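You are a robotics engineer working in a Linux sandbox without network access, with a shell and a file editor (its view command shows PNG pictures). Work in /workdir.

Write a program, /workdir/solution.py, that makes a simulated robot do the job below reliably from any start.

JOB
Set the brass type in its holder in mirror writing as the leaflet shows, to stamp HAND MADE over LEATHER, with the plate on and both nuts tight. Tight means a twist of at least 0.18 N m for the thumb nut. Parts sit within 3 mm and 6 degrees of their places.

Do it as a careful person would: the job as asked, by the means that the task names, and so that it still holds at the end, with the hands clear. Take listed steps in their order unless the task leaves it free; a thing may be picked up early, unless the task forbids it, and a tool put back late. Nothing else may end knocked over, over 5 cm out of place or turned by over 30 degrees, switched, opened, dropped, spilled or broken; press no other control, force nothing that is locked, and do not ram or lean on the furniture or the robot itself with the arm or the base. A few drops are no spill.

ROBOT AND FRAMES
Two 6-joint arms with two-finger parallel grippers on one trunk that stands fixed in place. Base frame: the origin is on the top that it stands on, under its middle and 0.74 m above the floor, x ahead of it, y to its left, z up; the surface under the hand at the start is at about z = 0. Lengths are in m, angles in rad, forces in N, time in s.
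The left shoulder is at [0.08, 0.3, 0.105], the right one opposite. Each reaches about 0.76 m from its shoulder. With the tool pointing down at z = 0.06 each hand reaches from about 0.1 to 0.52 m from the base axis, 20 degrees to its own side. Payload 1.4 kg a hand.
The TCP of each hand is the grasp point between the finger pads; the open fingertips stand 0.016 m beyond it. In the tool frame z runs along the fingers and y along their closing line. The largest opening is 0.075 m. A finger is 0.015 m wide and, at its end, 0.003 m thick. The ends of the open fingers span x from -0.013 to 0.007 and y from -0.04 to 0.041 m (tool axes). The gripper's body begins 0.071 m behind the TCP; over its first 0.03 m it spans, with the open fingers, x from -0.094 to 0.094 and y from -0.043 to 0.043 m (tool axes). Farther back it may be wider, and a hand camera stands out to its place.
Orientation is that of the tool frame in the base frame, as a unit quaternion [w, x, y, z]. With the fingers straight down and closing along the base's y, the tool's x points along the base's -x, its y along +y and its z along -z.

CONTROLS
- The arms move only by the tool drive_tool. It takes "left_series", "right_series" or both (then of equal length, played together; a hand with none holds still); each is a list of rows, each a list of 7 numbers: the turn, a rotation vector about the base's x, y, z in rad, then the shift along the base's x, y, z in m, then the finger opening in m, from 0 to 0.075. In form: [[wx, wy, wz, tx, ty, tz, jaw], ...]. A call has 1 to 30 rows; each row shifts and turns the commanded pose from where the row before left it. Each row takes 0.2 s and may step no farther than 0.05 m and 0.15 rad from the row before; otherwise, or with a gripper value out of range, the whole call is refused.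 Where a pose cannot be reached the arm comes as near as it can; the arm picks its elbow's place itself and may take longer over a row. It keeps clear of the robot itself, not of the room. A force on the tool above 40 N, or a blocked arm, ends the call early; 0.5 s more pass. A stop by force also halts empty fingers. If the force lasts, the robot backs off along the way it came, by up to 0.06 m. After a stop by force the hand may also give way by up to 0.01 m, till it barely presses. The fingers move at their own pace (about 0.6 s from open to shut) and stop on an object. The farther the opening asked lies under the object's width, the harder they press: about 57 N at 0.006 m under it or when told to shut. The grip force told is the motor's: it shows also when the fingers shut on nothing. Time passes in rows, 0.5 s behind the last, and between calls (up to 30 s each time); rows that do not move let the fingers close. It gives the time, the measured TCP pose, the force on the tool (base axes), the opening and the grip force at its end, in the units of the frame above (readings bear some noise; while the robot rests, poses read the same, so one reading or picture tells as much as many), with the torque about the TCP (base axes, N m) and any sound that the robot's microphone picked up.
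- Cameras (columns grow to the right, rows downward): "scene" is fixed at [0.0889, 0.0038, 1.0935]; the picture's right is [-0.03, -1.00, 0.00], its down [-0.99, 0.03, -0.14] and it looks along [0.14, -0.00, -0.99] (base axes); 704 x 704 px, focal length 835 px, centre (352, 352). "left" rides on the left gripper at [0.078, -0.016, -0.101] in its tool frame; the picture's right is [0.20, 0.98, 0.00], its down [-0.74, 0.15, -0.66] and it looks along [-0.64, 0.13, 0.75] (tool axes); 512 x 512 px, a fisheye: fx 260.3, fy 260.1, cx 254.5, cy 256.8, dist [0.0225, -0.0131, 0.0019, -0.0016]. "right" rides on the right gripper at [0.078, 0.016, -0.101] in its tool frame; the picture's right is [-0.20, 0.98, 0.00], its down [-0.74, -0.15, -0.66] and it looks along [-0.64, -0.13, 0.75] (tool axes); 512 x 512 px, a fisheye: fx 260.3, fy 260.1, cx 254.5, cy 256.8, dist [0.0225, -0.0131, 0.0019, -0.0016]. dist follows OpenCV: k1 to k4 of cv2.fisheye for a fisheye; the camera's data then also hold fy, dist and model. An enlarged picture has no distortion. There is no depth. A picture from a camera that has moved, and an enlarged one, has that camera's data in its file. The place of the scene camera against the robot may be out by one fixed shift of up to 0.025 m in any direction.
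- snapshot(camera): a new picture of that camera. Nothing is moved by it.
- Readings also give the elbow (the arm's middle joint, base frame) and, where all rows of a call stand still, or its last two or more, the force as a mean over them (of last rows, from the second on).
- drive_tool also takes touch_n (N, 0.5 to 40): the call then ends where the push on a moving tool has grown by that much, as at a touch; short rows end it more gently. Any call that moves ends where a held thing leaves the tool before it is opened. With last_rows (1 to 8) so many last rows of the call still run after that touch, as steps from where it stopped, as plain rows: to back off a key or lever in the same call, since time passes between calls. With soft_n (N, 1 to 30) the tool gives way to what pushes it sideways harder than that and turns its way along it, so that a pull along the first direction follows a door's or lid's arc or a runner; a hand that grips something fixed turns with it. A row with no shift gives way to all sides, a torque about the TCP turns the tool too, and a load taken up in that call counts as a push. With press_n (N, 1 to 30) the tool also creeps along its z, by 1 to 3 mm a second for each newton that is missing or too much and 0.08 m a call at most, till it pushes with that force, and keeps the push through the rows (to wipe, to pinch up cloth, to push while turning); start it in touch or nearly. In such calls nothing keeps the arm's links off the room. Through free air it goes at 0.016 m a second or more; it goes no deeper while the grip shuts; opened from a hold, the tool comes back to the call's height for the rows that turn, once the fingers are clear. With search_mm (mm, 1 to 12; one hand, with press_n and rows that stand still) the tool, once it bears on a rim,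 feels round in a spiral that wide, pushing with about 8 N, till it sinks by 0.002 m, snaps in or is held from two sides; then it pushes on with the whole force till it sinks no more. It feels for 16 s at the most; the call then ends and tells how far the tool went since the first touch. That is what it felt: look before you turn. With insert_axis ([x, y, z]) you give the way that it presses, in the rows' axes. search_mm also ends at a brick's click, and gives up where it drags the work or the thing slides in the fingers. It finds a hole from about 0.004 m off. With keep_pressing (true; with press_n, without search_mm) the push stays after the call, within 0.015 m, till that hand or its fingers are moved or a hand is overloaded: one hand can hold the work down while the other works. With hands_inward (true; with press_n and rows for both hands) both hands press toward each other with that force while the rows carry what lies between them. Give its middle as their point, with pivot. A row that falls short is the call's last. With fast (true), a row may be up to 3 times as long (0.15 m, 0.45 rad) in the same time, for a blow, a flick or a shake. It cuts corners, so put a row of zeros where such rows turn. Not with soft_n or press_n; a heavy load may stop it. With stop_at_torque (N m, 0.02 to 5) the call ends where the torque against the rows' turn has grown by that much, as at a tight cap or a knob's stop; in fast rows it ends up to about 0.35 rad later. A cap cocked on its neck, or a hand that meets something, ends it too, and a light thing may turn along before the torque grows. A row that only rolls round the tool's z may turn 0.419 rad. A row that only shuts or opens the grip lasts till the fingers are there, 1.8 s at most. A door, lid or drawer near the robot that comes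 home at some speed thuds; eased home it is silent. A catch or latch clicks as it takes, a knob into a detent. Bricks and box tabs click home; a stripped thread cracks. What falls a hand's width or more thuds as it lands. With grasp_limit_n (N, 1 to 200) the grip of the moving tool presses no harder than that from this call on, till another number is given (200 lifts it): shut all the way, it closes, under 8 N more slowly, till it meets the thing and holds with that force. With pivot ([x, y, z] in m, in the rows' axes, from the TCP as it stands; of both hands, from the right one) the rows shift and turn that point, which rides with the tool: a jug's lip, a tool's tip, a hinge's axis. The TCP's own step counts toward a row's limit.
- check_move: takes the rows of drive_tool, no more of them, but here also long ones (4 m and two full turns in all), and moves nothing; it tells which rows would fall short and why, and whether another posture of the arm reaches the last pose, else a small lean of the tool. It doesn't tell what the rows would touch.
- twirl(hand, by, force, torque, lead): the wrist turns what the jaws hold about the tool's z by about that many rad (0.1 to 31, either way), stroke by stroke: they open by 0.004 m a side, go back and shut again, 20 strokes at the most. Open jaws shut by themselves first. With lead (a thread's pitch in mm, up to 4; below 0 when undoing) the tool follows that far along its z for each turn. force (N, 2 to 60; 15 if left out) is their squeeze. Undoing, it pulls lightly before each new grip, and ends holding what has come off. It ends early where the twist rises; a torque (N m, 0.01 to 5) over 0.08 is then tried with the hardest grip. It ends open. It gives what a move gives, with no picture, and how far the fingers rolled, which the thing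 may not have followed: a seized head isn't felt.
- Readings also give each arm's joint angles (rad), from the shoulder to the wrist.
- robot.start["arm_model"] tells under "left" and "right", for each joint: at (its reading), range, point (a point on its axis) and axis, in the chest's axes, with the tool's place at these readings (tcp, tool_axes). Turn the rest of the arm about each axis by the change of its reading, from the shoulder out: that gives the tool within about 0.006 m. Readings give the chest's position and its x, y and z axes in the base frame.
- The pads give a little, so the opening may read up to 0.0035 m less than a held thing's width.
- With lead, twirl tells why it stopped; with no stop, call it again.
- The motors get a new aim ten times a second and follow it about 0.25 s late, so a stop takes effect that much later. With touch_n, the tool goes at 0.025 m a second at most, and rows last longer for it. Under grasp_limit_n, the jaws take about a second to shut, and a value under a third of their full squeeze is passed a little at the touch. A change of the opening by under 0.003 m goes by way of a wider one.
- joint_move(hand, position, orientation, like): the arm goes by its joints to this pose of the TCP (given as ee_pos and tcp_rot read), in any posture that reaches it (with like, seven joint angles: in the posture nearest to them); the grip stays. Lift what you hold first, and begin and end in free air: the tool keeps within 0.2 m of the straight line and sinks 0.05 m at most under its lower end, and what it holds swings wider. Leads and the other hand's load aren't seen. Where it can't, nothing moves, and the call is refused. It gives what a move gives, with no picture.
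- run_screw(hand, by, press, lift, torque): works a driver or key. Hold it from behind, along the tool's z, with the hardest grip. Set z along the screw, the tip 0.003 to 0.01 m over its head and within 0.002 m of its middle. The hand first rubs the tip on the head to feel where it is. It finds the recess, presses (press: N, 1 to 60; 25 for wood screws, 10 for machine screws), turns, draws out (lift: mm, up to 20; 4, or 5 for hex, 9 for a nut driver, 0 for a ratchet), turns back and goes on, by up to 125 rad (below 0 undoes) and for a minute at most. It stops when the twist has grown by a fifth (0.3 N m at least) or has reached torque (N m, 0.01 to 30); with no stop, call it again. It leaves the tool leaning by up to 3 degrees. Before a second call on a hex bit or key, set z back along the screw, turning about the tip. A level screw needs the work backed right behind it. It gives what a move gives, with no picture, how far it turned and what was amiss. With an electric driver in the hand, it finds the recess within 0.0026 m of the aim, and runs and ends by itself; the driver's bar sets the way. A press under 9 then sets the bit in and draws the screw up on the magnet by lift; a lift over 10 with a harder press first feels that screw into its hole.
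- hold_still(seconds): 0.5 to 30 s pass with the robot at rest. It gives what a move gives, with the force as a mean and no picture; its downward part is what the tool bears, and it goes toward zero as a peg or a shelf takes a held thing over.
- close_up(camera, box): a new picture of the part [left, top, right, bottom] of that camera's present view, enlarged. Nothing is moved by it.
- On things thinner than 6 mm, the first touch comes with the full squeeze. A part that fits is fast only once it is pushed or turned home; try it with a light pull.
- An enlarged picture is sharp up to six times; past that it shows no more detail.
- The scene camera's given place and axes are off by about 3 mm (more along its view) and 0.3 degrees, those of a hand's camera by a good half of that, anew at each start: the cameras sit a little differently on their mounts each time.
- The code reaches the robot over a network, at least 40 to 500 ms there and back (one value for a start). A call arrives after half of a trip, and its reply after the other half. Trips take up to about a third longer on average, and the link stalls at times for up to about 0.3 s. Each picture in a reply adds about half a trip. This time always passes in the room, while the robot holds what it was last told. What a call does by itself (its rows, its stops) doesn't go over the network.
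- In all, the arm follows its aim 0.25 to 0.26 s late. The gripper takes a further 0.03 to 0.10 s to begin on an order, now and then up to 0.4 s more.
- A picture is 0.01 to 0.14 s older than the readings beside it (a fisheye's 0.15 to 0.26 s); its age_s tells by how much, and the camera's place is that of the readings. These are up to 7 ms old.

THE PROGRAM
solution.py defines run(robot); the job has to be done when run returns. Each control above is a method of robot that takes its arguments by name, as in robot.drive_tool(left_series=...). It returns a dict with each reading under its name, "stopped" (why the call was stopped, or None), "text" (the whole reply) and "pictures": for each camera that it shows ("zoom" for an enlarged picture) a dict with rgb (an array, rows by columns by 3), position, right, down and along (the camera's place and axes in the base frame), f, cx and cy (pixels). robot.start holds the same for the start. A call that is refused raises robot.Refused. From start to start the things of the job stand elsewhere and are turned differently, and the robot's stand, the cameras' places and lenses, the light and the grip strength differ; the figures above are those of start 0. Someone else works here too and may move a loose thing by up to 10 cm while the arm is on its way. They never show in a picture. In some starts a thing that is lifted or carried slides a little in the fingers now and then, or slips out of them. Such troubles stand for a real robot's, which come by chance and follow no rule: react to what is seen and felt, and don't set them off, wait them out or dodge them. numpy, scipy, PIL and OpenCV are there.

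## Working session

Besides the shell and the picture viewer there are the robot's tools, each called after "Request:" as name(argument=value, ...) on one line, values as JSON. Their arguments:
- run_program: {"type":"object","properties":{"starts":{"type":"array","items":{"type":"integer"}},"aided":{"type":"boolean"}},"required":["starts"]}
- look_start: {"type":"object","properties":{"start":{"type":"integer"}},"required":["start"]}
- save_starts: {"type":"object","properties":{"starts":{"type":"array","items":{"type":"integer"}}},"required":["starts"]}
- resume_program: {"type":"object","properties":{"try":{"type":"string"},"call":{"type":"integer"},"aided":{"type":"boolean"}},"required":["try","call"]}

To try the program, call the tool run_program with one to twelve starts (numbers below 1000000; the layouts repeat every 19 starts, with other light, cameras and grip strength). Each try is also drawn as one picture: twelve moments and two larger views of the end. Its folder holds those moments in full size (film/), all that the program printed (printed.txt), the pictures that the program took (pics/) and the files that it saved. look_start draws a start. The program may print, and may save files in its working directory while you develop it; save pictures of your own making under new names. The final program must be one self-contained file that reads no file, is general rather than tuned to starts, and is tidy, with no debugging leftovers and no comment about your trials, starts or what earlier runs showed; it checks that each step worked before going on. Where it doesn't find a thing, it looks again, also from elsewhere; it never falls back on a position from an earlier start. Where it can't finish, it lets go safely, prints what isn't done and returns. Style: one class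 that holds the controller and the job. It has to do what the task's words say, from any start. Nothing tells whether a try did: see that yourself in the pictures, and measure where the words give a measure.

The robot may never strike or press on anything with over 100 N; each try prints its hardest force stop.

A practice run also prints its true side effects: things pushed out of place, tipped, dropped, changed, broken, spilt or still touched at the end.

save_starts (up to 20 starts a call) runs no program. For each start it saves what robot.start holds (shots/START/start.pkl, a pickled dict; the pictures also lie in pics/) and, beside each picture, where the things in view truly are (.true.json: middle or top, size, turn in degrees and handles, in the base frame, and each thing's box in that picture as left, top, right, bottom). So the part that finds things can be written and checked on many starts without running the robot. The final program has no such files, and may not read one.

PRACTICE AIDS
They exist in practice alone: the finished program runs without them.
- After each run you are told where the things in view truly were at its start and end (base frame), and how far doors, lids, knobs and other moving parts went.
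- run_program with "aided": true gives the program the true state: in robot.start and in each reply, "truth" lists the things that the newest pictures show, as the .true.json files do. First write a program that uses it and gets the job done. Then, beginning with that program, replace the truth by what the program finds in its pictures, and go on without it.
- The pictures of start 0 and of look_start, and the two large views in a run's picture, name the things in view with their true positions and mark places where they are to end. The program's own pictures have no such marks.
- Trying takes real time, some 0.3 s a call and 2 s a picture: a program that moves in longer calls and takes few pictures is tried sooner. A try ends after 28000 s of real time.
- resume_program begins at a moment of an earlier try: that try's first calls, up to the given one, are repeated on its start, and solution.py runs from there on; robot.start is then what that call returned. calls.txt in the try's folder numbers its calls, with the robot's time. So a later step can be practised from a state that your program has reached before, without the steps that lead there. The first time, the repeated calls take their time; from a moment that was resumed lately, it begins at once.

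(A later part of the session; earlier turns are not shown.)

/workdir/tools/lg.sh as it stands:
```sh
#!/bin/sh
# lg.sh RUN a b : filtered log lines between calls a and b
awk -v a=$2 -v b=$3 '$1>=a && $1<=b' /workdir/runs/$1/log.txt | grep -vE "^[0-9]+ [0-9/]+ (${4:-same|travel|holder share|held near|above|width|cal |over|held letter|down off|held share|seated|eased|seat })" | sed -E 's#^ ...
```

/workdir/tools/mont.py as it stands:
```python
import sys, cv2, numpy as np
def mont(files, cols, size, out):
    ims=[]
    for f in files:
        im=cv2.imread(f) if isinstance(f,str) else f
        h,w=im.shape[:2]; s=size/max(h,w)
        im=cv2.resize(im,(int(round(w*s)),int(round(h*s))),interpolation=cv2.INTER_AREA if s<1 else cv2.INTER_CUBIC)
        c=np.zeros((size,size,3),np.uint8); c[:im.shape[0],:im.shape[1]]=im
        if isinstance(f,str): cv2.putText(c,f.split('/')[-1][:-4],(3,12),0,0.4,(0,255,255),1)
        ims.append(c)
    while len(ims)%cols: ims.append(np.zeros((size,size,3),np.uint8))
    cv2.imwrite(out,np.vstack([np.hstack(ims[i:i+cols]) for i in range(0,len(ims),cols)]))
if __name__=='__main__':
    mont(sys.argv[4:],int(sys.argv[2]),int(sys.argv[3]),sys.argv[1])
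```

```bash
cd /workdir && cat src/e_find.py src/b_parts.py
```

```text
# ---------------------------------------------------------------- finding the parts

AT_REST = ((0.003, 0.003, 0.001), (0.8, 0.8, 6))     # the doubt (m, degrees) about a part on a known floor
FROM_HAND = ((0.004, 0.004, 0.002), (1, 1, 6))
ASKEW = (0.006, 8)


def resting(corners, R, xy, floor):
    """The pose of a part with the turn R that stands on the floor."""
    return pose(R, (*xy[:2], floor - (corners @ R[2]).min()))


def headings(R, span, step):
    return [rz(a) @ R for a in np.radians(np.arange(0, span, step))]


def levelled(T):
    """The nearest pose with its z straight up."""
    return pose(swing(T[:3, 2], UP) @ T[:3, :3], T[:3, 3])


def beyond(T, half, points):
    """How far the points lie outside a rectangle round the pose T (below zero inside it)."""
    return (abs(apply(inv(T), points)[..., :2]) - half).max(-1)


def glyph_images(cell=0.0004, half=0.0068):
    n, images = round(2 * half / cell), {}
    for letter, outlines in OUTLINES.items():
        image = np.zeros((8 * n, 8 * n), np.float32)
        cv2.fillPoly(image, [np.round((o + half) / cell * 8).astype(np.int32) for o in outlines], 1.0)
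        images[letter] = cv2.GaussianBlur(cv2.resize(image, (n, n), interpolation=cv2.INTER_AREA), (0, 0), 0.8)
    return images


GLYPH_IMAGES = glyph_images()


def read_letter(view, T):
    """The letters that a piece's face may bear, as (likeness, letter, pose), the likeliest first."""
    found = []
    for quarter in range(4):
        turned = T @ pose(rz(quarter * np.pi / 2))
        face, _ = flatten(view, turned @ shift(z=PIECE_FACE), (-0.0078, -0.0078), (0.0079, 0.0079), 0.0004)
        found += [(float(cv2.matchTemplate(face[..., 0] + face[..., 1], glyph, cv2.TM_CCOEFF_NORMED).max()),
                   letter, turned) for letter, glyph in GLYPH_IMAGES.items()]
    return sorted(found, key=lambda f: -f[0])


def brassiness(image):
    """How much each colour is like brass, or like brass that glares (0 to 1)."""
    red, green, blue = np.moveaxis(image, -1, 0)
    yellow = np.clip(((red - blue) / (red + green + blue + 40) - 0.02) / 0.05, 0, 1) * (green > 0.6 * red)
    return np.maximum(yellow, np.clip((np.minimum(red, green) - 200) / 25, 0, 1))


def colours(view, points):
    return sample(view.smooth, pixels(view, points)[None])[0]


def brass_spots(view, z, masks):
    """The middles, at the height z, of the piece-sized patches of brass in the view's part of the table."""
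    cell = 0.002
    brass, shown = flatten(changed(view, smooth=brassiness(view.smooth)), shift(z=z), view.low, view.high, cell, masks)
    brass = brass * shown
    near, around = cv2.GaussianBlur(brass, (0, 0), 3), cv2.blur(brass, (41, 41))
    j, i = np.nonzero((near == cv2.dilate(near, np.ones((7, 7)))) & (near > 0.2) & (around < 0.45))
    return at_height(np.c_[i, j] * cell + view.low, z)[np.argsort(-near[j, i])]


def brass_match(view, T):
    """How much of a piece's outline is filled with brass, and how much of the strip round it."""
    inside = apply(T, box_corners(*[np.linspace(-h, h, 5) for h in (0.0065, 0.0065, 0.0105)]))
    around = apply(T, box_corners(*[np.linspace(-h, h, 7) for h in (0.0105, 0.0115, 0.015)]))
    around = around[~covered(view, placed(T, PIECES[None].solids, 0.001) + view.decoys, around)]
    shown = [points[in_sight(view, points)] for points in (inside, around)]
    return [float(brassiness(colours(view, points)).mean()) if len(points) else 0.0 for points in shown]


def fit_piece(view, T, prior, width):
    """Fits a piece near the pose T, with its letter if that can be read; its score tells how well."""
    fit = refine([view], PIECES[None], T, upright_spread(T, *prior), width)
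    fit.letter, bonus = None, 0.0
    if fit.pose[:3, 2] @ unit(view.pose[:3, 3] - T[:3, 3]) > 0.35 and fit.share > 0.4:
        likeness, letter, _ = (guesses := read_letter(view, fit.pose))[0]
        bonus = 0.2 if likeness > 0.72 else -0.15
        if bonus > 0:
            fit = best_of(refine([view], PIECES[letter], B, upright_spread(B, *prior), width / 2)
                          for other, same, B in guesses[:4] if same == letter and other > likeness - 0.05)
            fit.letter = letter
    inside, outside = brass_match(view, fit.pose)
    fit.score = fit.share * min(1, inside / 0.3) * min(1, fit.count / 80) + bonus + 0.3 * (inside - 1) - 0.6 * outside
    return fit


def fit_nut(view, T, prior, width):
    """Fits a nut near the pose T; its score tells how well, and how free of colour its upper half is."""
    fit = refine([view], NUT, T, upright_spread(T, *prior), width)
    upper = apply(fit.pose, at_height(ring(0.008), 0)) + 0.003 * UP
    colour = np.median(colours(view, upper), axis=0)
    tint = float(np.ptp(colour) / (colour.sum() + 40))
    faces = refine([view], NUT_FACES, fit.pose, spread(0.0003, 0.5), 0)        # glare drowns the outer rim
    share = max(fit.share, 0.5 * (fit.share + faces.share) if faces.count > 75 else 0)
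    fit.letter, fit.score = None, share * min(1, fit.count / 80) - 4 * max(0, tint - 0.09)
    return fit


def floor_under(slab, points):
    return np.where(beyond(slab, SLAB_HALF, points) < 0, SLAB_TOP, 0.0)


def unsupported(kind, T, slab, floor):
    """How far a part on this floor would reach into the slab, or have its middle beyond the slab's edge."""
    if floor:
        return beyond(slab, SLAB_HALF, T[:3, 3])
    return -beyond(slab, SLAB_HALF, apply(T, kind.corners)).min()


def part_at(view, kind, spot, slab, reach, prior):
    """The piece or nut at rest on the slab or the mat that shows near this spot."""
    cell = max(min(pixel_size(view, spot), 0.0007), 0.0004, reach / 40)
    best = Record(score=-1.0)
    for turns in kind.turns:
        for floor in (0.0, SLAB_TOP):
            poses = [resting(kind.corners, R, along_ray(view, spot, floor + 0.01), floor) for R in turns]
            if unsupported(kind, poses[0], slab, floor) < reach + 0.005:
                for _, T in search(view, kind.shape, poses, reach, cell, 2, 80):
                    fit = kind.fit(view, T, prior, 2 * cell)
                    fit.score -= np.interp(unsupported(kind, fit.pose, slab, floor), (0.002, 0.008), (0, 0.3))
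                    best = max(best, fit, key=lambda fit: fit.score)
        if best.score > 0.85 and best.letter:
            break
    return best


def part_askew(view, kind, spot, reach):
    """The piece or nut that shows near this spot at any height, tipped any way about a level axis."""
    best = Record(score=-1.0)
    for z in (0.014, 0.028, 0.042, 0.056):
        middle = along_ray(view, spot, z)
        if in_sight(view, middle + box_corners(*[(-0.007, 0.007)] * 3)).any():
            for _, T in search(view, kind.shape, [pose(R, middle) for R in kind.tumbles], reach, 0.0009, 8, 70):
                best = max(best, kind.fit(view, T, ASKEW, 0.0018), key=lambda fit: fit.score)
    return best


def nut_spots(view, z):
    """The places at the height z in the view's part of the table that show a nut's outline, as (score, place)."""
    found, bare, size = [], changed(view, blockers=[]), view.high - view.low
    counts = np.ceil(size / 0.09).astype(int)
    for middle in at_height((np.argwhere(np.ones(counts)) + 0.5) / counts * size + view.low, z):
        for turns in NUT_KIND.turns:
            poses = [pose(R, middle) for R in turns]
            found += search(bare, NUT, poses, 0.05, max(0.0007, pixel_size(view, middle)), 2, 70, alone=0.011)
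    return [(score, T[:3, 3]) for score, T in found if score > 0.1 and in_sight(view, T[None, :3, 3] + 0.005 * UP)[0]]


def part_for(kind, fit, askew=False):
    return Record(kind=kind, pose=fit.pose, letter=fit.letter, askew=askew, seen_close=False)


def outlines_of(parts, grow):
    return [s for part in parts for s in placed(part.pose, part.kind.shape.solids, grow)]


def rival_of(view, kind, fit, slab):
    """The other kind of small part, and its fit in the same place."""
    other = NUT_KIND if kind is PIECE_KIND else PIECE_KIND
    return other, part_at(view, other, fit.pose[:3, 3], slab, 0.01, AT_REST)


def small_parts(views, slab):
    """The pieces and nuts that the views show at rest on the slab or the mat."""
    parts = []

    def add(view, kind, spot, reach):
        if not covered(view, outlines_of(parts, 0.003), spot[None])[0]:
            fit = part_at(view, kind, spot, slab, reach, AT_REST)
            if fit.score > kind.least_score and not fit.letter:
                kind, fit = max((kind, fit), rival_of(view, kind, fit, slab), key=lambda found: found[1].score)
            if fit.score > kind.least_score + 0.1 and all(apart(fit.pose, p.pose) > 0.015 for p in parts):
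                parts.append(part_for(kind, fit))

    for view in views:
        for spot in brass_spots(view, 0.02, view.blockers):
            add(view, PIECE_KIND, spot, 0.014)
    spots = [(score, spot, view) for view in views for score, spot in nut_spots(view, 0.012)]
    for score, spot, view in sorted(spots, key=lambda s: -s[0])[:40]:
        add(view, NUT_KIND, spot, 0.005)
    return parts


def stray_part(view, kind, known):
    """A part of this kind, other than the known ones, that the view shows askew or on top of something; or None."""
    masks = view.decoys + outlines_of(known, 0.002)
    if kind is PIECE_KIND:
        spots = brass_spots(view, 0.0, masks)
    else:
        spots = [spot for _, spot in sorted(nut_spots(view, 0.022) + nut_spots(view, 0.042), key=lambda s: -s[0])]
    for spot in [spot for spot in spots if not covered(view, masks, spot[None])[0]][:3]:
        fit = part_askew(view, kind, spot, 0.014)
        note("askew", kind.name, spot.round(3), "%.2f" % fit.score)
        if fit.score > kind.least_score + 0.05 and distance(masks, fit.pose[None, :3, 3])[0] > 0.002:
            return part_for(kind, fit, askew=True)
    return None


def find_slab(view):
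    """The slab, as high or low as it seems to the camera."""
    poses = [pose(rz(np.radians(a)), (0.33, 0, SLAB_TOP + dz)) for dz in (0, -0.015, 0.015) for a in range(-110, -69)]
    return best_of(refine([view], SLAB, T, spread(0.015, (0.1, 0.1, 2)), 0.006)
                   for _, T in search(view, SLAB, poses, 0.25, 0.004))


def find_leaflet(view, slab):
    poses = [slab @ pose(rz(np.radians(a)), (0, 0.18, -SLAB_TOP)) for a in range(-15, 16)]
    return best_of(refine([view], LEAFLET, T, spread((0.02, 0.02, 0.001), (0.5, 0.2, 2)), 0.005)
                   for _, T in search(view, LEAFLET, poses, 0.15, 0.004))


def bedded(view, slab, T):
    """The holder that shows at T, as it comes to rest on the slab, the mat or both."""
    bottom = box_corners(np.linspace(-0.14, 0.14, 57), np.linspace(-0.033, 0.033, 9), (0,))
    for _ in range(2):
        T = levelled(T)
        points = apply(T, bottom)
        plane = linprog([0, 0, 1], -at_height((points - T[:3, 3])[:, :2], 1), -floor_under(slab, points),
                        bounds=(None, None)).x
        T = pose(swing(UP, unit(np.r_[-plane[:2], 1])) @ T[:3, :3], along_ray(view, T[:3, 3], plane[2] + HOLDER_THICKNESS))
    return T


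def find_long_part(view, tiles, shape, slab, span, rest=shift(z=0.027)):
    """The fits of the holder or the plate that lie about as high and as tilted as the pose rest."""
    fits = []
    poses = [pose(R, (*slab[:2, 3], rest[2, 3])) for R in headings(rest[:3, :3], 180, 1.5)]
    for _, T in search(changed(view, blockers=[]), shape, poses, 0.36, 0.003, 8, masks=view.blockers):
        coarse = refine([view], shape, T, spread((0.01, 0.01, 0.008), (3, 4, 2)), 0.004)
        near = [tile for tile in tiles if in_view(tile, pixels(tile, apply(coarse.pose, shape.points))).mean() > 0.15]
        for R in headings(np.eye(3), span, 180) if near and coarse.share > 0.3 else ():
            B = coarse.pose @ pose(R)
            fits.append(refine(near, shape, B, spread((0.01, 0.01, 0.005), (3, 4, 2)), 0.0015))
            fits[-1].views = near
    return [fit for fit in fits if fit.count > 0.2 * len(shape.points)]


def still_there(views, shape, T):
    fit = refine(views, shape, T, spread(0.003, 0.7), 0.002)
    return fit.share > 0.75 and fit.count > 0.2 * len(shape.points) and apart(fit.pose, T) < 0.005


def find_near(view, shape, T, metres, degrees, tries):
    """A large part that is about that far from the pose T."""
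    guesses = np.r_[np.zeros((1, 4)), np.random.default_rng(0).normal(size=(tries, 4))]
    poses = [shift(z=metres * g[0]) @ T @ pose(turn(np.radians(degrees) * g[1:])) for g in guesses]
    cell = max(pixel_size(view, T[:3, 3]), metres / 8)
    return best_of(refine([view], shape, B, spread(metres, degrees), 2.5 * cell, T)
                   for _, B in search(view, shape, poses, 3 * metres, cell, 2 + tries // 40))


def find_plate(view, tiles, slab):
    """The plate, on its bars or wherever else it has come to lie; or None."""
    for rest in (shift(z=0.027), shift(z=0.045), pose(rx(0.4), 0.028 * UP), pose(rx(-0.4), 0.028 * UP)):
        fit = best_of(fit for fit in find_long_part(view, tiles, PLATE, slab, 180, rest) if blueness(view, fit.pose) > 0.12)
        note("plate", round(fit.share, 2), fit.share and fit.pose[:3, 3].round(3))
        if fit.share > 0.6:
            plate = part_for(PLATE_KIND, changed(fit, letter=None), angle(fit.pose[:3, 2], UP) > 0.04)
            plate.on_bars = not plate.askew and apart(fit.pose, slab @ shift(y=0.075, z=0.015)) < 0.025
            if plate.on_bars:
                plate.pose = levelled(pose(fit.pose[:3, :3], along_ray(view, fit.pose[:3, 3], PLATE_ON_BARS)))
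            return plate
    return None


def blueness(view, T):
    """How blue the plate's middle bar is, if it has the pose T."""
    red, green, blue = colours(view, apply(T, box_corners(np.linspace(-0.1, 0.1, 15), (0,), (0,)))).T
    return float(np.median((blue - red) / (red + green + blue + 40)))


def fit_plate(view, T, prior, width):
    fit = refine([view], PLATE, T, upright_spread(T, *prior), width)
    fit.letter, fit.score = None, fit.share
    return fit
# ---------------------------------------------------------------- the parts

# The raised letters as seen from above, as outlines in tenths of a millimetre.
GLYPHS = {
    "A": ["-9 62 9 62 62 -62 36 -62 22 -28 -22 -28 -36 -62 -62 -62", "0 20 11 -5 -11 -5"],
    "B": ["44 62 0 62 -19 57 -30 45 -34 29 -30 15 -21 4 -36 -5 -44 -25 -39 -44 -24 -58 -5 -62 44 -62",
          "20 39 3 39 -7 33 -7 21 3 13 20 13", "20 -10 -5 -10 -16 -18 -16 -31 -5 -38 20 -38"],
    "D": ["57 62 8 62 -20 56 -40 41 -52 21 -56 0 -52 -21 -40 -41 -20 -56 8 -62 57 -62",
          "33 39 5 39 -15 32 -27 16 -31 0 -27 -16 -15 -32 5 -39 33 -39"],
    "E": ["38 62 -38 62 -38 39 14 39 14 12 -35 12 -35 -11 14 -11 14 -39 -38 -39 -38 -62 38 -62"],
    "F": ["35 62 -35 62 -35 39 10 39 10 14 -35 14 -35 -9 10 -9 10 -62 35 -62"],
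    "H": ["53 62 28 62 28 12 -28 12 -28 62 -53 62 -53 -62 -28 -62 -28 -11 28 -11 28 -62 53 -62"],
    "K": ["56 62 31 62 31 16 -11 62 -43 62 10 5 -56 -62 -19 -62 31 -8 31 -62 56 -62"],
    "L": ["38 62 13 62 13 -39 -38 -39 -38 -62 38 -62"],
    "M": ["60 62 35 62 0 18 -35 62 -60 62 -60 -62 -35 -62 -35 24 0 -19 35 24 35 -62 60 -62"],
    "N": ["57 62 36 62 -32 -20 -32 62 -57 62 -57 -62 -36 -62 32 20 32 -62 57 -62"],
    "R": ["49 62 10 62 -11 57 -23 43 -26 26 -21 8 -10 -3 -25 -21 -50 -62 -21 -62 0 -28 12 -15 24 -12 24 -62 49 -62",
          "24 39 8 38 -1 31 -1 20 8 12 24 11"],
    "T": ["53 62 -53 62 -53 39 -12 39 -12 -62 12 -62 12 39 53 39"],
    "*": ["0 63 -46 0 0 -63 46 0"]}
OUTLINES = {letter: [np.array(o.split(), float).reshape(-1, 2) * 0.983e-4 for o in outlines]
            for letter, outlines in GLYPHS.items()}

# A piece of type: the origin is in its middle, z points to its face and y to the letter's head.
PIECE_BOTTOM, PIECE_FLANGE, PIECE_SHOULDER, PIECE_FACE = -0.0125, -0.0048, 0.01169, 0.0133
PIECE_BLOCKS = [((-0.00782, 0.00782), (-0.00981, 0.00981), (PIECE_BOTTOM, PIECE_FLANGE)),
                ((-0.0078, 0.0078), (-0.00785, 0.00785), (PIECE_FLANGE, PIECE_SHOULDER))]
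PIECE_CORNERS = np.vstack([box_corners(*block) for block in PIECE_BLOCKS])
PIECES = {letter: without_edges(model([box(*block) for block in PIECE_BLOCKS], 0.001, [], PIECE_BLOCKS, 0.00062,
                                      drawn=sides((0.00729, 0.00729), PIECE_SHOULDER) + [loop(o, PIECE_FACE) for o in outlines]),
                                lambda p: (abs(p[:, 2] - PIECE_FLANGE) < 0.0005) & (abs(p[:, 1]) < 0.007) & (abs(p[:, 0]) > 0.007))
          for letter, outlines in {**OUTLINES, None: []}.items()}

# The holder: the origin is in the middle of its top, x runs along it and y toward the row with the gap.
SPARES = "BFK"      # the leaflet says that these are left over
ROWS = {0.017: "HAND MADE"[::-1], -0.017: "*LEATHER*"[::-1]}
POCKETS = {(0.019 * (k - 4), y): letter for y, row in ROWS.items() for k, letter in enumerate(row) if letter != " "}
POCKET_HALF, POCKET_DEPTH = (0.0085, 0.0105), 0.008
STUDS, STUD_HEIGHT = [(-0.122, 0.0), (0.122, 0.0)], 0.013
HOLDER_HALF, HOLDER_THICKNESS = (0.14, 0.033), 0.017
HOLDER = model([box((-0.14, 0.14), (-0.033, 0.033), (-HOLDER_THICKNESS, 0))]
               + [cylinder(0.003, (0, STUD_HEIGHT - 0.001), c) for c in STUDS], 0.003,
               sides(HOLDER_HALF, 0) + sides(HOLDER_HALF, -HOLDER_THICKNESS)
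               + [side for c in POCKETS for side in sides(POCKET_HALF, 0, c)]
               + [loop(ring(0.002, centre=c), STUD_HEIGHT) for c in STUDS],
               rods=[(at_height([c, c], (0.001, 0.011)), 0.003) for c in STUDS],
               sunk=[side for c in POCKETS for side in sides(POCKET_HALF, -POCKET_DEPTH, c)],
               openings=[rectangle(POCKET_HALF, c) for c in POCKETS])

MIDDLE_POCKET = model([], 0.001, sides(POCKET_HALF, 0, (0, -0.017))[::2])      # the row opposite has its gap here

# The plate: the origin is in the middle of its top.
PLATE_HALF, PLATE_THICKNESS, WINDOW_HALF = (0.138, 0.0292), 0.004, (0.0855, 0.00915)
PLATE_BARS = [rectangle((0.138, 0.00785))] + [r for s in (1, -1) for r in (rectangle((0.02625, 0.0292), (s * 0.11175, 0)),
                                                                           rectangle((0.138, 0.0015), (0, s * 0.0277)))]
PLATE_OUTLINES = [rectangle(PLATE_HALF)] + [rectangle(WINDOW_HALF, (0, y)) for y in ROWS] \
    + [ring(0.0038, centre=c) for c in STUDS]
PLATE = model([hull(np.r_[at_height(bar, 0), at_height(bar, -PLATE_THICKNESS)]) for bar in PLATE_BARS], 0.003,
              [loop(o, z) for o in PLATE_OUTLINES for z in (0, -PLATE_THICKNESS)])

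# A thumb nut: the origin is in its middle.
NUT_RADIUS, NUT_HALF = 0.01275, 0.0051
NUT_RIMS = [(NUT_RADIUS, 0.00425), (0.0119, NUT_HALF), (0.00395, NUT_HALF)]
NUT_CORNERS = np.vstack([at_height(ring(r), s * z) for r, z in NUT_RIMS[:2] for s in (1, -1)])
NUT = model([hull(NUT_CORNERS)], 0.0011, [loop(ring(r, 48), s * z) for r, z in NUT_RIMS for s in (1, -1)],
            rods=[(at_height([(0, 0)] * 2, (-0.004, 0.004)), NUT_RADIUS)])
NUT_FACES = without_edges(NUT, lambda p: abs(p[:, 2]) < 0.005)

# The slab that the work lies on: the origin is in the middle of its top, x runs along it.
SLAB_HALF, SLAB_TOP = (0.349, 0.1243), 0.012
SLAB = model([box((-0.35, 0.35), (-0.125, 0.125), (-SLAB_TOP, 0))], 0.008, sides(SLAB_HALF, 0))
BARS = [box((x - 0.004, x + 0.004), (0.035, 0.115), (0, 0.011)) for x in (-0.1, 0.1)]     # the plate starts on these
PLATE_ON_BARS = 0.027

# The leaflet's board: the origin is in the middle of its foot, x runs along the foot and y points behind it.
LEAFLET_LEAN = pose(rx(np.radians(-28)))
LEAFLET_CORNERS = apply(LEAFLET_LEAN, box_corners((-0.21, 0.21), (0.001,), (0, 0.305)))
LEAFLET = model([hull(np.r_[LEAFLET_CORNERS, box_corners((-0.21, 0.21), (0.29,), (0,))])], 0.008,
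                [apply(LEAFLET_LEAN @ pose(rx(np.pi / 2)), side)
                 for half, middle in (((0.21, 0.1525), 0.1525), ((0.19, 0.044), 0.076), ((0.19, 0.045), 0.207))
                 for side in sides(half, 0, (0, middle))])

# The ways in which the small parts can lie at rest.
PIECE_RESTS = [np.eye(3), ry(np.pi / 2), rx(np.radians(97)), rx(np.pi)]
NUT_RESTS = [np.eye(3), rx(np.pi / 2)]
```

```bash
cd /workdir && F='same|travel|holder share|held near|above|width|cal |down off|held share|set down|held letter|plate'; grep -n "TROUBLE" runs/026_start22/log.txt | cut -c1-100; grep -E "seated" runs/026_start22/log.txt | cut -d' ' -f1,4- | cut -c1-110; ls runs/026_start22 | grep -E "bad|blocked|sweep" | tr '\n' ' '
```

```text
257:194 404/716/65 TROUBLE a piece is not home in its pocket
415:347 794/1285/175 TROUBLE no part that is needed is found within reach
454:397 910/1484/203 TROUBLE a piece does not go into its pocket
488:441 999/1614/228 TROUBLE a piece does not go into its pocket
533:491 1114/1823/273 TROUBLE no part that is needed is found within reach
541:508 1180/1961/316 TROUBLE no part that is needed is found within reach
560:537 1267/2081/355 TROUBLE no part that is needed is found within reach
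567:552 1320/2196/399 TROUBLE no part that is needed is found within reach
60 E share 0.98 [ 0.5  -0.23 -0.01 -0.39 -0.15 -0.24] 0.88 E 0.88
73 A share 0.97 [ 0.23 -0.62 -0.01 -0.27 -0.1   0.22] 0.96 A 0.96
86 E share 1.00 [ 0.64  0.05 -0.02 -0.65 -0.25  0.2 ] 0.93 E 0.93
104 H share 0.97 [ 0.81 -0.7   0.01 -0.39 -0.95  0.07] 0.92 H 0.92
117 T share 0.99 [ 0.63 -0.08 -0.01 -0.49  0.06  0.25] 0.93 T 0.93
131 * share 0.93 [ 0.15 -0.12  0.   -0.52  0.12 -0.22] 0.71 * 0.72
144 D share 0.94 [ 0.01 -0.31  0.01  0.18 -0.22  0.16] 0.86 D 0.86
157 * share 0.95 [-0.02 -0.07 -0.   -0.25 -0.14 -0.27] 0.96 * 0.96
171 M share 0.96 [-0.68 -0.08  0.01  0.25  1.6  -0.02] 0.95 M 0.95
194 A share 0.43 [-0.8   0.76 -0.    0.06 -0.05 -0.2 ] 0.01 L 0.76
225 H share 0.99 [ 0.23 -0.48 -0.01 -0.09 -0.71 -0.04] 0.98 H 0.98
238 D share 0.92 [-0.11 -0.   -0.01 -0.26 -0.17 -0.05] 0.98 D 0.98
254 N share 0.98 [ 0.26 -0.41  0.    0.25 -0.7  -0.19] 0.93 N 0.93
284 E share 0.99 [ 0.01  0.16 -0.    0.52 -0.21 -0.05] 0.96 E 0.96
474 A share 0.98 [-0.07  0.01 -0.01 -0.29  0.19  0.48] 0.96 A 0.96
487 L share 0.95 [ 0.32  0.22 -0.    0.33  0.44 -0.24] 0.97 L 0.97
s0045_sweep.jpg s0097_blocked.jpg s0182_blocked.jpg s0187_blocked.jpg s0194_seatedbad.jpg s0210_sweep.jpg s0373_blocked.jpg s0378_blocked.jpg s0383_blocked.jpg s0391_blocked.jpg s0396_blocked.jpg v0045_sweep.pkl v0097_blocked.pkl v0182_blocked.pkl v0187_blocked.pkl v0194_seatedbad.pkl v0210_sweep.pkl v0373_blocked.pkl v0378_blocked.pkl v0383_blocked.pkl v0391_blocked.pkl v0396_blocked.pkl 
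```

```bash
cd /workdir && F='same|travel|holder share|held near|above|width|cal |down off|held share|set down|plate'; sh tools/lg.sh 026_start22 171 215 "$F" 170; R=runs/026_start22; python3 tools/mont.py /tmp/m.png 3 480 $R/s0182_blocked.jpg $R/s0187_blocked.jpg $R/s0194_seatedbad.jpg $R/s0210_sweep.jpg $R/s0373_blocked.jpg $R/s0391_blocked.jpg
```

```text
171 364 seated M share 0.96 [-0.68 -0.08  0.01  0.25  1.6  -0.02] 0.95 M 0.95
171 364 take A left moves 1 cost 0.71 [0.307 0.177 0.025] tool pitch 21 side 0 head -162
173 369 relocate A A score 1.15 [-1.8  0.1  1.8 -0.1 -0.7 -0.1] 
177 375 held letter A T 0.61
177 375 seat (0.019, -0.017) pitch 20 side -1 head 91
180 382 over [-0.2  0.8 14.4] (1, -1) 0.0048
181 385 eased [ 3.2 -3.1  6.1]
185 390 over [-0.5  0.7 10.1] (1, 1) 0.0045
186 393 eased [5.  5.2 6.6]
190 397 over [ 2.5 -1.9 13.8] (-1, 1) 0.0024
191 401 eased [0.7 2.5 4.5]
194 404 seated A share 0.43 [-0.8   0.76 -0.    0.06 -0.05 -0.2 ] 0.01 L 0.76
194 404 TROUBLE a piece is not home in its pocket
207 414 survey ['piece'] [('H', [0.219, -0.432, 0.025]), ('A', [0.145, -0.304, 0.025]), ('piece', [0.109, -0.099, 0.009]), ('D', [0.122, -0.046, 0.013]), ('piece', [0.112
210 451 askew piece [ 0.2   -0.089  0.   ] 0.65
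210 451 sweep [ 0.192 -0.177] [('*', True, [0.198, -0.079, 0.051])]
212 477 take H right moves 1 cost 1.73 [ 0.219 -0.432  0.025] tool pitch 0 side 1 head 121
214 481 relocate H H score 1.08 [ 1.3 -1.1  0.5 -1.2 -0.2 -2.1] 
```

View /tmp/m.png

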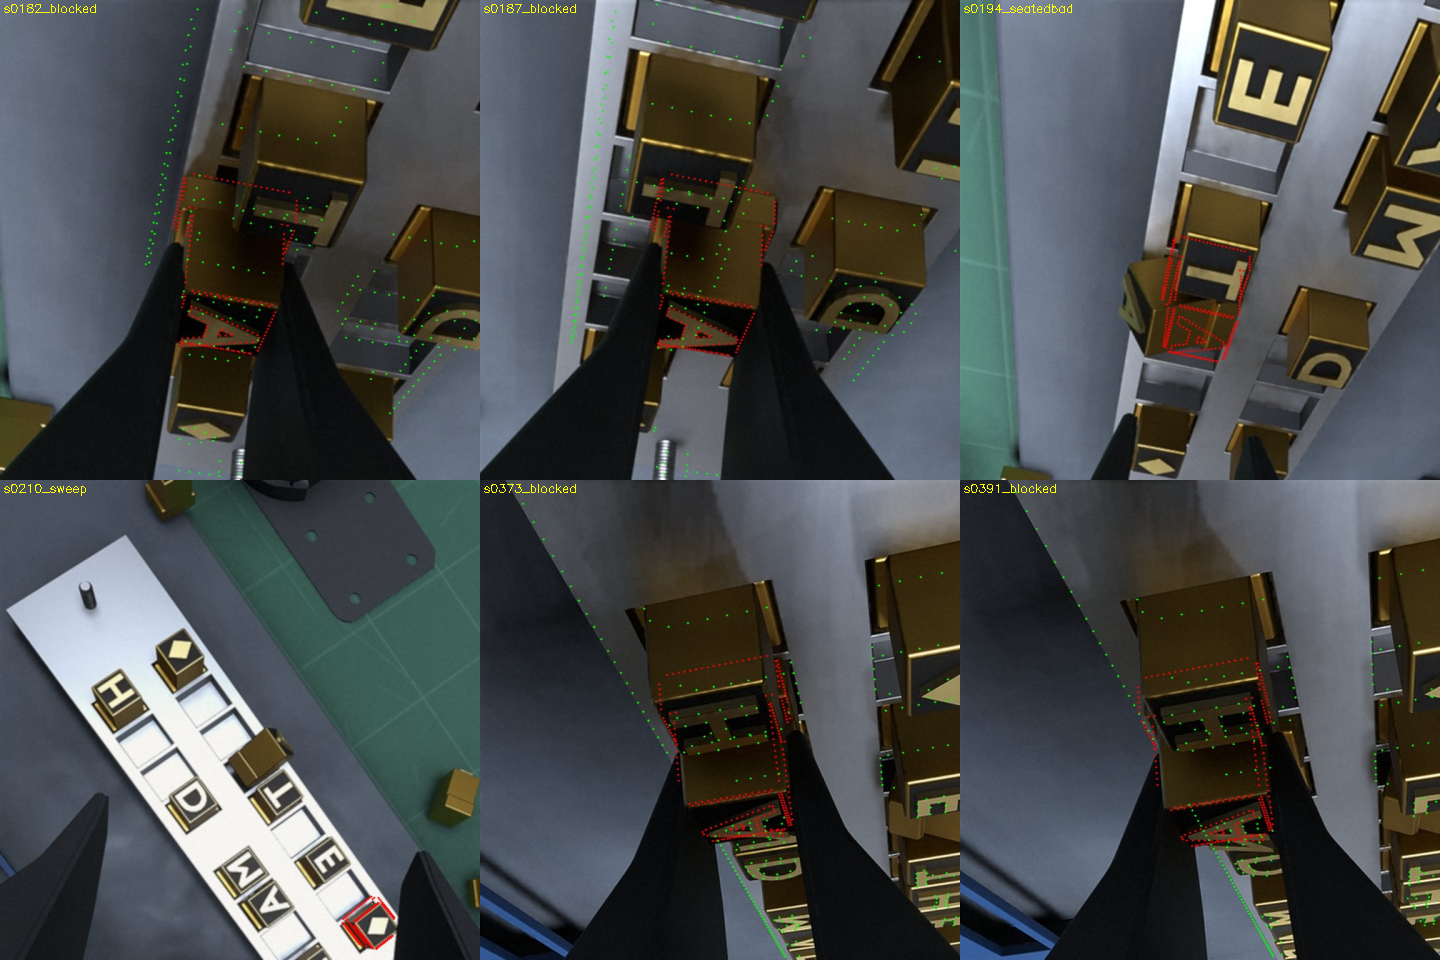

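```bash
cd /workdir && cat > tools/ease.py <<'E'
import re,sys,glob,numpy as np
for d in sorted(glob.glob('/workdir/runs/%s_start*'%sys.argv[1])):
    L=open(d+'/log.txt').read().split('\n'); out=[];cur=None;n=0;first=0
    for l in L:
        p=l.split(' ',2)
        if len(p)<3: continue
        t=p[2]
        if t.startswith('take'): who=t.split()[1:3]
        if t.startswith('seat ('): cur=[p[0],who[0],who[1][0],t[5:].replace('pitch','p').replace('side','s').replace('head','h')]; out.append(cur)
        if t.startswith('over') and cur and 'miss' not in t: cur.append('o'+re.sub(r'\s+',' ',t[5:]).replace('[ ','['))
        if t.startswith('eased') and cur: cur.append('e'+re.sub(r'\s+',' ',t[6:]).replace('[ ','['))
    out=[c for c in out if len(c)>4]
    one=[c for c in out if len(c)==6]
    z=np.array([[float(v) for v in c[5][2:-1].split()] for c in one]); o=np.array([[float(v) for v in c[4][2:c[4].index(']')].split()] for c in one])
    print('==',d[-11:],len(out),'first time',len(one),'z end',np.percentile(z[:,2],[10,50,90,100]).round(1),'over z',np.percentile(o[:,2],[0,50,100]),'xy sd',o[:,:2].std(0).round(1))
    for c in out:
        if len(c)>6: print('  ',' '.join(c)[:420])
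E
python3 tools/ease.py 026
```

```text
== 026_start19 15 first time 9 z end [-0.7 -0.2  0.7  1.3] over z [11.5 12.  15.1] xy sd [0.9 0.6]
   113 N r (0.038, 0.017) p -0 s 1 h -90 o[-0.8 -1.5 11.9] (-1, 1) 0.0047 e[-0.6 0. 6.6] o[-2.3 -0.2 13.5] (-1, -1) 0.0053 e[-1.4 -0.2 -1. ]
   145 * l (0.076, -0.017) p 29 s 0 h 90 o[-0.8 0.8 13.7] (1, -1) 0.0129 e[-6.1 1.4 7.2] o[0.4 -0.7 10.7] (-1, 1) 0.0112 e[-1.3 0.8 -0.5]
   163 D l (-0.056999999999999995, 0.017) p 18 s -0 h 91 o[0.6 -0.1 14.3] (1, -1) 0.0027 e[0.4 1.7 7.8] o[1.7 -0.1 12.1] (-1, -1) 0.0020 e[0.4 0.1 0.8]
   181 A l (0.019, -0.017) p 15 s -1 h 90 o[-0.1 -0.5 12.4] (1, -1) 0.0062 e[3.6 -1.4 6.6] o[-1.3 1.2 8.5] (-1, -1) 0.0022 e[0.1 0. 0.3]
   286 L l (0.056999999999999995, -0.017) p 28 s -0 h 90 o[0.2 -0.3 11.2] (1, -1) -0.0001 e[2.4 -1.9 7.3] o[0.1 0.3 10.1] (1, 1) 0.0009 e[1. -1. 0.4]
   346 D l (0.019, 0.017) p 30 s 0 h 89 o[0.9 0.5 12.9] (-1, -1) 0.0089 e[0.8 0.3 5.3] o[2.2 -0.6 14.3] (-1, 1) 0.0099 e[1.6 4. 5.6] o[1.7 -0.3 15.1] (1, -1) 0.0049 e[2.9 1.6 -1.1]
== 026_start20 16 first time 14 z end [-0.8  0.4  1.3  1.5] over z [11.3 11.9 13.7] xy sd [0.7 0.6]
   85 A r (-0.038, 0.017) p -1 s 0 h -0 o[0.4 -1.7 11. ] (-1, -1) 0.0096 e[-3.6 -1.6 5.1] o[0.3 -0.8 11.6] (1, -1) 0.0071 e[1.2 -0.7 4.8] o[0.7 -1.6 10.6] (1, 1) 0.0032 e[-0.6 -3. -0.9]
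   176 A l (0.019, -0.017) p 22 s 0 h 90 o[-0.1 0.7 13. ] (1, -1) 0.0019 e[1.4 -0.1 6.2] o[1.2 -0.1 11.8] (-1, -1) 0.0026 e[2. 0.9 5.2] o[0.5 0.4 14.3] (1, 1) 0.0019 e[2.2 -0.2 2.4]
== 026_start21 17 first time 17 z end [-0.5  0.3  1.2  3.6] over z [10.3 11.7 13.9] xy sd [0.7 0.8]
== 026_start22 18 first time 14 z end [-1.   0.2  2.4  2.6] over z [ 9.7 11.9 13.7] xy sd [0.7 1. ]
   92 H r (0.076, 0.017) p 0 s -0 h -90 o[-0.9 1.3 13.6] (-1, 1) 0.0120 e[1. 2.1 5.6] o[0.4 2.8 12.4] (-1, -1) 0.0138 e[0.1 2.3 0. ]
   177 A l (0.019, -0.017) p 20 s -1 h 91 o[-0.2 0.8 14.4] (1, -1) 0.0048 e[3.2 -3.1 6.1] o[-0.5 0.7 10.1] (1, 1) 0.0045 e[5. 5.2 6.6] o[2.5 -1.9 13.8] (-1, 1) 0.0024 e[0.7 2.5 4.5]
   368 A r (0.056999999999999995, 0.017) p 28 s 0 h -90 o[0.5 1.5 12.6] (1, -1) 0.0031 e[-1.1 1.5 6. ] o[0.1 0.3 14.2] (1, 1) 0.0030 e[-0.9 0.6 6.1] o[-0. 0.1 12.1] (-1, 1) 0.0008 e[-2.2 2.6 5.9] o[-0.8 2.4 20.9] (-1, -1) 0.0003 o[-0.4 1.8 11.7] (1, -1) 0.0029 e[-2.5 4. 6.3] o[0.5 2.3 12. ] (1, 1) 0.0026 e[-1.1 0.4 6. ]
   422 A r (0.019, -0.017) p 20 s 0 h -90 o[-3.5 9.3 19.1] (-1, -1) 0.0031 o[-6.3 7.8 20.1] (-1, 1) 0.0025 o[-5.9 9.2 19.6] (1, 1) 0.0013 o[-4.8 9.1 19.5] (1, -1) 0.0028 o[-4.7 9.5 19.5] (-1, -1) 0.0033 o[-3.3 1.6 21.1] (-1, 1) 0.0027
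== 026_start24 17 first time 15 z end [-0.4  0.1  2.5  3.3] over z [ 9.9 12.6 13.5] xy sd [1.2 1.1]
   220 E r (-0.076, 0.017) p 7 s 1 h 180 o[-0.2 0.4 11.5] (1, 1) 0.0120 e[2.7 3.4 5.6] o[-1.4 -2. 12. ] (1, -1) 0.0097 e[0.9 2.2 -0.2]
   241 D l (-0.056999999999999995, 0.017) p 6 s 0 h 90 o[0.1 -1.2 11.2] (1, -1) 0.0032 e[2.6 -2.2 5.9] o[0. 0.3 11.6] (-1, -1) 0.0022 e[-1.1 -2.6 5.7] o[2.6 -0. 14.3] (1, 1) 0.0017 e[2.3 1.2 -2.5]
== 026_start26 19 first time 15 z end [-0.7  0.1  1.2  4.1] over z [10.3 12.6 15.1] xy sd [0.9 1. ]
   227 M l (-0.019, 0.017) p 28 s 7 h 67 o[0.4 -1.3 12.3] (-1, 1) 0.0097 e[-0.1 -3.9 8.5] o[-1.5 -0.9 14.3] (-1, -1) 0.0096 e[-1.3 1.2 8.4] o[0.2 -3. 13.7] (1, -1) 0.0088 e[1.6 0.3 1.2]
   482 A l (-0.038, 0.017) p 4 s 7 h 70 o[-2.1 -8.8 20. ] (-1, 1) 0.0031 o[-3.6 -8.5 20.2] (1, -1) 0.0027 o[-3.3 -8.3 20.3] (1, 1) 0.0030 o[-3.5 -8. 20.7] (-1, -1) 0.0016 o[-3.2 -7. 20.5] (-1, 1) 0.0027
   524 A r (-0.038, 0.017) p 30 s -7 h -104 o[3.8 -4.9 22.7] (1, -1) 0.0032 o[5.5 -3.4 23.2] (1, 1) 0.0026 o[5. -4. 23.] (-1, 1) 0.0002 o[5.1 -3.2 23. ] (-1, -1) 0.0013 o[5.1 -3.7 23.3] (1, -1) 0.0033 o[4.2 -3.8 23.2] (1, 1) 0.0023
   596 A l (-0.038, 0.017) p 26 s 7 h 66 o[-3.8 -6.6 21.9] (-1, 1) -0.0012 o[-4.4 -6.4 22.3] (-1, -1) -0.0011 o[-5. -7.4 21.3] (1, -1) 0.0031 o[-4.3 -6.2 21.5] (1, 1) 0.0025 o[-3.9 -6.7 21.8] (-1, 1) -0.0012 o[-4.2 -6.6 22. ] (-1, -1) -0.0012
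== 026_start32 17 first time 16 z end [-1.4 -0.4  0.6  2.8] over z [10.7  11.85 13.4 ] xy sd [0.8 0.8]
   76 H l (0.076, 0.017) p 33 s 3 h 139 o[-0.5 -1.1 14.1] (1, 1) 0.0105 e[-5.4 -2.4 5.4] o[-0.4 1. 13.7] (1, -1) 0.0101 e[-3.7 -0.4 1.2]
== 026_start34 17 first time 14 z end [-0.7 -0.1  2.   2.5] over z [10.  11.8 13.5] xy sd [0.7 0.9]
   102 R l (-0.056999999999999995, -0.017) p 28 s 0 h 91 o[-0. -0.1 11.7] (1, 1) 0.0056 e[-4. -0.7 6.6] o[-0.9 -0.2 12.8] (1, -1) 0.0056 e[-2.7 -2.9 5.6] o[-1.3 0.5 13.1] (-1, -1) 0.0015 e[-1.2 -0.3 -1.2]
   178 M l (-0.019, 0.017) p 22 s -0 h 2 o[0.8 0.6 11.7] (1, 1) 0.0076 e[2.5 2.7 5.7] o[-0.7 -0.2 13. ] (-1, -1) 0.0025 e[-4. -2.7 5.6] o[-1. 0. 13.6] (-1, 1) 0.0009 e[-0.8 0.7 -2. ]
   281 A l (-0.038, 0.017) p 28 s 0 h 91 o[0.1 -0.3 12.7] (1, 1) 0.0028 e[-4.9 0.3 6.5] o[-0.4 -0.8 13.1] (-1, -1) 0.0019 e[-2. -0.1 -0.2]
```

```bash
cd /workdir && F='same|travel|holder share|held near|above|width|cal |down off|held share|set down|held letter|seated'; grep -n "TROUBLE" runs/026_start24/log.txt | cut -c1-100; sh tools/lg.sh 026_start24 440 720 "$F|stroke True" 190 | grep -v "plate 0"
```

```text
165:115 287/523/59 TROUBLE a part slipped out of the fingers
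261:200 474/784/90 TROUBLE a part slipped out of the fingers
398:325 772/1199/137 TROUBLE a part slipped out of the fingers
425:357 861/1334/170 TROUBLE a part slipped out of the fingers
474:407 993/1505/205 TROUBLE a part slipped out of the fingers
588:492 1172/1786/243 TROUBLE a nut is not on its stud
647:604 1524/2477/336 TROUBLE a nut is not where it was
657:625 1604/2577/372 TROUBLE a nut is not where it was
667:646 1681/2677/406 TROUBLE a nut is not where it was
691:677 1806/2835/467 TROUBLE no grip on a nut is settled on
701:698 1886/2948/521 TROUBLE no part that is needed is found within reach
704:711 1919/3024/555 TROUBLE no part that is needed is found within reach
442 1076 over [-2.1 -1.3 11.9] (1, -1) 0.0019
443 1080 eased [-1.9 -1.   2.7]
452 1095 take plate right moves 1 cost 1.17 [ 0.437 -0.033  0.027] tool pitch 14 side -0 head -90
454 1099 relocate None None score 0.98 [-1.1 -1.  -0.1  1.2  0.1 -0.3] 
458 1106 seat None pitch 15 side 0 head -90
462 1112 over [ 1.29  0.61 21.57  0.02  0.01  0.13] miss 1.35
464 1116 over [ 0.43  1.73 20.44  0.02  0.12  0.18] miss 2.17
466 1119 over [-0.26  0.39 21.02 -0.02  0.09 -0.15] miss 0.75
468 1122 pushed [ 0.06 -0.01  4.13 -0.16  0.06 -0.3 ]
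471 1127 plate share 0.97 [ 0.34 -0.43  1.42 -0.72 -0.36 -0.19]
471 1127 take nut right moves 1 cost 0.71 [ 0.404 -0.414  0.005] tool pitch -0 side 1 head -151
473 1134 relocate None None score 0.80 [ 1.2 -2.6  1.5 -1.3  0.2 -2.1] 
477 1141 seat (0.122, 0.0) pitch 1 side -0 head 120
481 1149 over [ 0.53  0.27 12.35  0.1  -0.15 -0.23] miss 0.59
483 1152 pushed [ 2.34  1.73  1.68 -0.75 -0.26 -0.18]
485 1156 over [ 0.55  1.01 11.35  0.17 -0.42  0.03] miss 1.03
487 1159 pushed [ 0.2   0.77  5.98  0.42 -0.29 -0.12]
489 1164 stroke right 30
492 1172 nut share 0.48 [ 0.12 -0.43  5.08  0.36 -0.07  0.07]
492 1172 TROUBLE a nut is not on its stud
505 1182 holder [0.82, 0.88, 0.57, 0.6, 0.55, 0.58, 0.47, 0.47, 0.51, 0.51, 0.28, 0.27, 0.28, 0.29, 0.47, 0.47]
505 1182 survey [] [('B', [0.338, -0.362, 0.024]), ('F', [0.337, -0.266, 0.025]), ('K', [0.396, 0.152, 0.024]), ('nut', [0.246, 0.241, 0.017]), ('nut', [0.406, 0.068, 0.025])]
505 1182 take nut left moves 1 cost 1.20 [0.246 0.241 0.017] tool pitch -0 side 0 head 120
507 1226 relocate None None score 0.70 [0.8 0.2 0.8 0.  0.7 2.2] 
511 1232 seat (-0.122, 0.0) pitch 1 side -0 head -120
515 1241 over [ 0.53  0.94 12.17 -0.08 -0.3   0.07] miss 1.10
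517 1245 over [ 0.97  0.12 11.22  0.2  -0.1   0.  ] miss 0.78
519 1248 pushed [ 0.7  -0.29  4.98  0.13 -0.02 -0.01]
521 1253 stroke left 29
523 1255 nut share 0.92 [-0.53 -0.05  4.67 -0.21 -0.77  0.14]
538 1318 nut share 0.87 [-0.57 -0.09  3.31 -0.4   0.02 -0.  ]
553 1378 nut share 0.89 [-0.66 -0.11  1.2  -0.39  0.05  0.09]
568 1438 nut share 0.85 [-0.47 -0.06 -0.68 -0.77 -0.94  0.12]
575 1464 stopped stopped in row 3 (left hand): the torque grew by the amount asked; the commanded pose is now the measured one [0.7, -0.2, 0.0]
575 1464 stroke False 1 29 24.6 [-1.8 -0.4  2.2 -0.2 -0.3  2.3] [-0.05 -0.02  0.  ]
579 1469 nut share 0.86 [-0.31 -0.14 -0.96 -0.51 -0.41  0.26]
593 1490 firm True [0.02 0.14 0.2  0.2  0.18 0.2  0.22 0.25 0.33 0.38 0.41 0.45]
597 1494 nut share 0.80 [-0.44  0.13 -1.15 -0.45 -0.48 -0.15]
597 1494 take nut left moves 3 cost 4.88 [0.406 0.068 0.025] tool pitch 14 side 0 head -179
599 1502 relocate None None score 0.79 [-20.9  33.5   8.3   8.5  -1.4  -0.5] ASKEW
601 1514 take nut right moves 2 cost 3.53 [0.386 0.059 0.058] tool pitch 44 side 1 head -90
604 1524 relocate None None score 0.44 [ -1.  -46.7 -85.8  -7.2  80.4  -5.9] 
604 1524 TROUBLE a nut is not where it was
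617 1537 survey [] [('B', [0.337, -0.362, 0.024]), ('F', [0.337, -0.266, 0.025]), ('K', [0.396, 0.152, 0.024]), ('nut', [0.409, 0.068, 0.025])]
617 1537 take nut left moves 3 cost 5.39 [0.409 0.068 0.025] tool pitch 14 side -1 head -179
620 1582 relocate None None score 0.81 [-27.3  33.4   7.8   9.1  -0.8  -0.3] ASKEW
622 1594 take nut right moves 2 cost 3.88 [0.382 0.06  0.058] tool pitch 29 side 0 head -90
625 1604 relocate None None score 0.53 [ 17.4 -37.5 -48.7 -12.  161.1  71. ] ASKEW
625 1604 TROUBLE a nut is not where it was
638 1617 survey [] [('B', [0.338, -0.362, 0.024]), ('F', [0.337, -0.266, 0.025]), ('K', [0.396, 0.152, 0.024]), ('nut', [0.406, 0.068, 0.025])]
638 1617 take nut left moves 3 cost 5.71 [0.406 0.068 0.025] tool pitch 14 side 0 head -179
641 1659 relocate None None score 0.77 [-21.9  35.2   8.9   8.7  -0.6  -0.1] ASKEW
643 1672 take nut right moves 2 cost 4.81 [0.384 0.059 0.06 ] tool pitch 51 side 0 head -90
646 1681 relocate None None score 0.52 [   4.5  -65.  -127.1   -9.1   85.    -6.2] ASKEW
646 1681 TROUBLE a nut is not where it was
659 1694 survey ['nut'] [('B', [0.338, -0.362, 0.024]), ('F', [0.337, -0.266, 0.025]), ('K', [0.396, 0.152, 0.024])]
662 1732 sweep [0.386 0.067] []
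664 1741 sweep [0.286 0.066] []
666 1750 askew nut [ 0.322 -0.034  0.042] 0.55
666 1750 askew nut [ 0.396 -0.119  0.042] 0.85
666 1750 sweep [ 0.386 -0.058] [('nut', True, [0.4, -0.12, 0.04])]
668 1774 take nut right moves 2 cost 3.56 [ 0.4  -0.12  0.04] tool pitch 7 side -5 head -86
671 1782 relocate None None score 0.64 [ 10.4   0.9  29.2   0.6 150.3  88.6] ASKEW
671 1782 take nut right moves 2 cost 3.18 [ 0.41  -0.144  0.057] tool pitch -0 side -4 head -92
673 1790 relocate None None score 0.80 [-14.3 -30.5 -10.5   2.2   0.3   0. ] ASKEW
673 1790 take nut right moves 2 cost 3.80 [ 0.427 -0.139  0.026] tool pitch 7 side -4 head -92
675 1798 relocate None None score 0.80 [  -5.4   10.4   -7.7   16.2 -179.     9.6] ASKEW
675 1798 take nut right moves 2 cost 4.42 [ 0.431 -0.151  0.033] tool pitch 51 side 5 head -93
677 1806 relocate None None score 0.84 [-5.1 58.2 43.1 37.   1.9  4.6] ASKEW
677 1806 TROUBLE no grip on a nut is settled on
690 1822 survey [] [('B', [0.338, -0.362, 0.024]), ('F', [0.337, -0.266, 0.025]), ('K', [0.396, 0.152, 0.024]), ('nut', [0.406, 0.068, 0.025])]
690 1822 take nut left moves 3 cost 5.94 [0.406 0.068 0.025] tool pitch 21 side 0 head -178
693 1863 relocate None None score 0.77 [-26.6  29.4   8.2  10.   -1.7   0. ] ASKEW
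695 1876 take nut right moves 2 cost 6.09 [0.38  0.059 0.054] tool pitch 37 side 0 head -90
698 1886 relocate None None score 0.63 [ 19.3 -53.4 -67.5  52.1  -0.2   0.1] ASKEW
698 1886 TROUBLE no part that is needed is found within reach
711 1919 survey [] [('B', [0.338, -0.362, 0.024]), ('F', [0.337, -0.266, 0.025]), ('K', [0.396, 0.152, 0.024]), ('nut', [0.399, 0.135, 0.013])]
711 1919 TROUBLE no part that is needed is found within reach
```

```bash
cd /workdir && R=runs/026_start24; python3 tools/mont.py /tmp/m.png 3 480 $R/s0483_sight.jpg $R/s0492_nut.jpg $R/s0523_nut.jpg $R/s0597_nut.jpg $R/s0599_rel.jpg $R/s0673_rel.jpg
```

```text
(no output)
```

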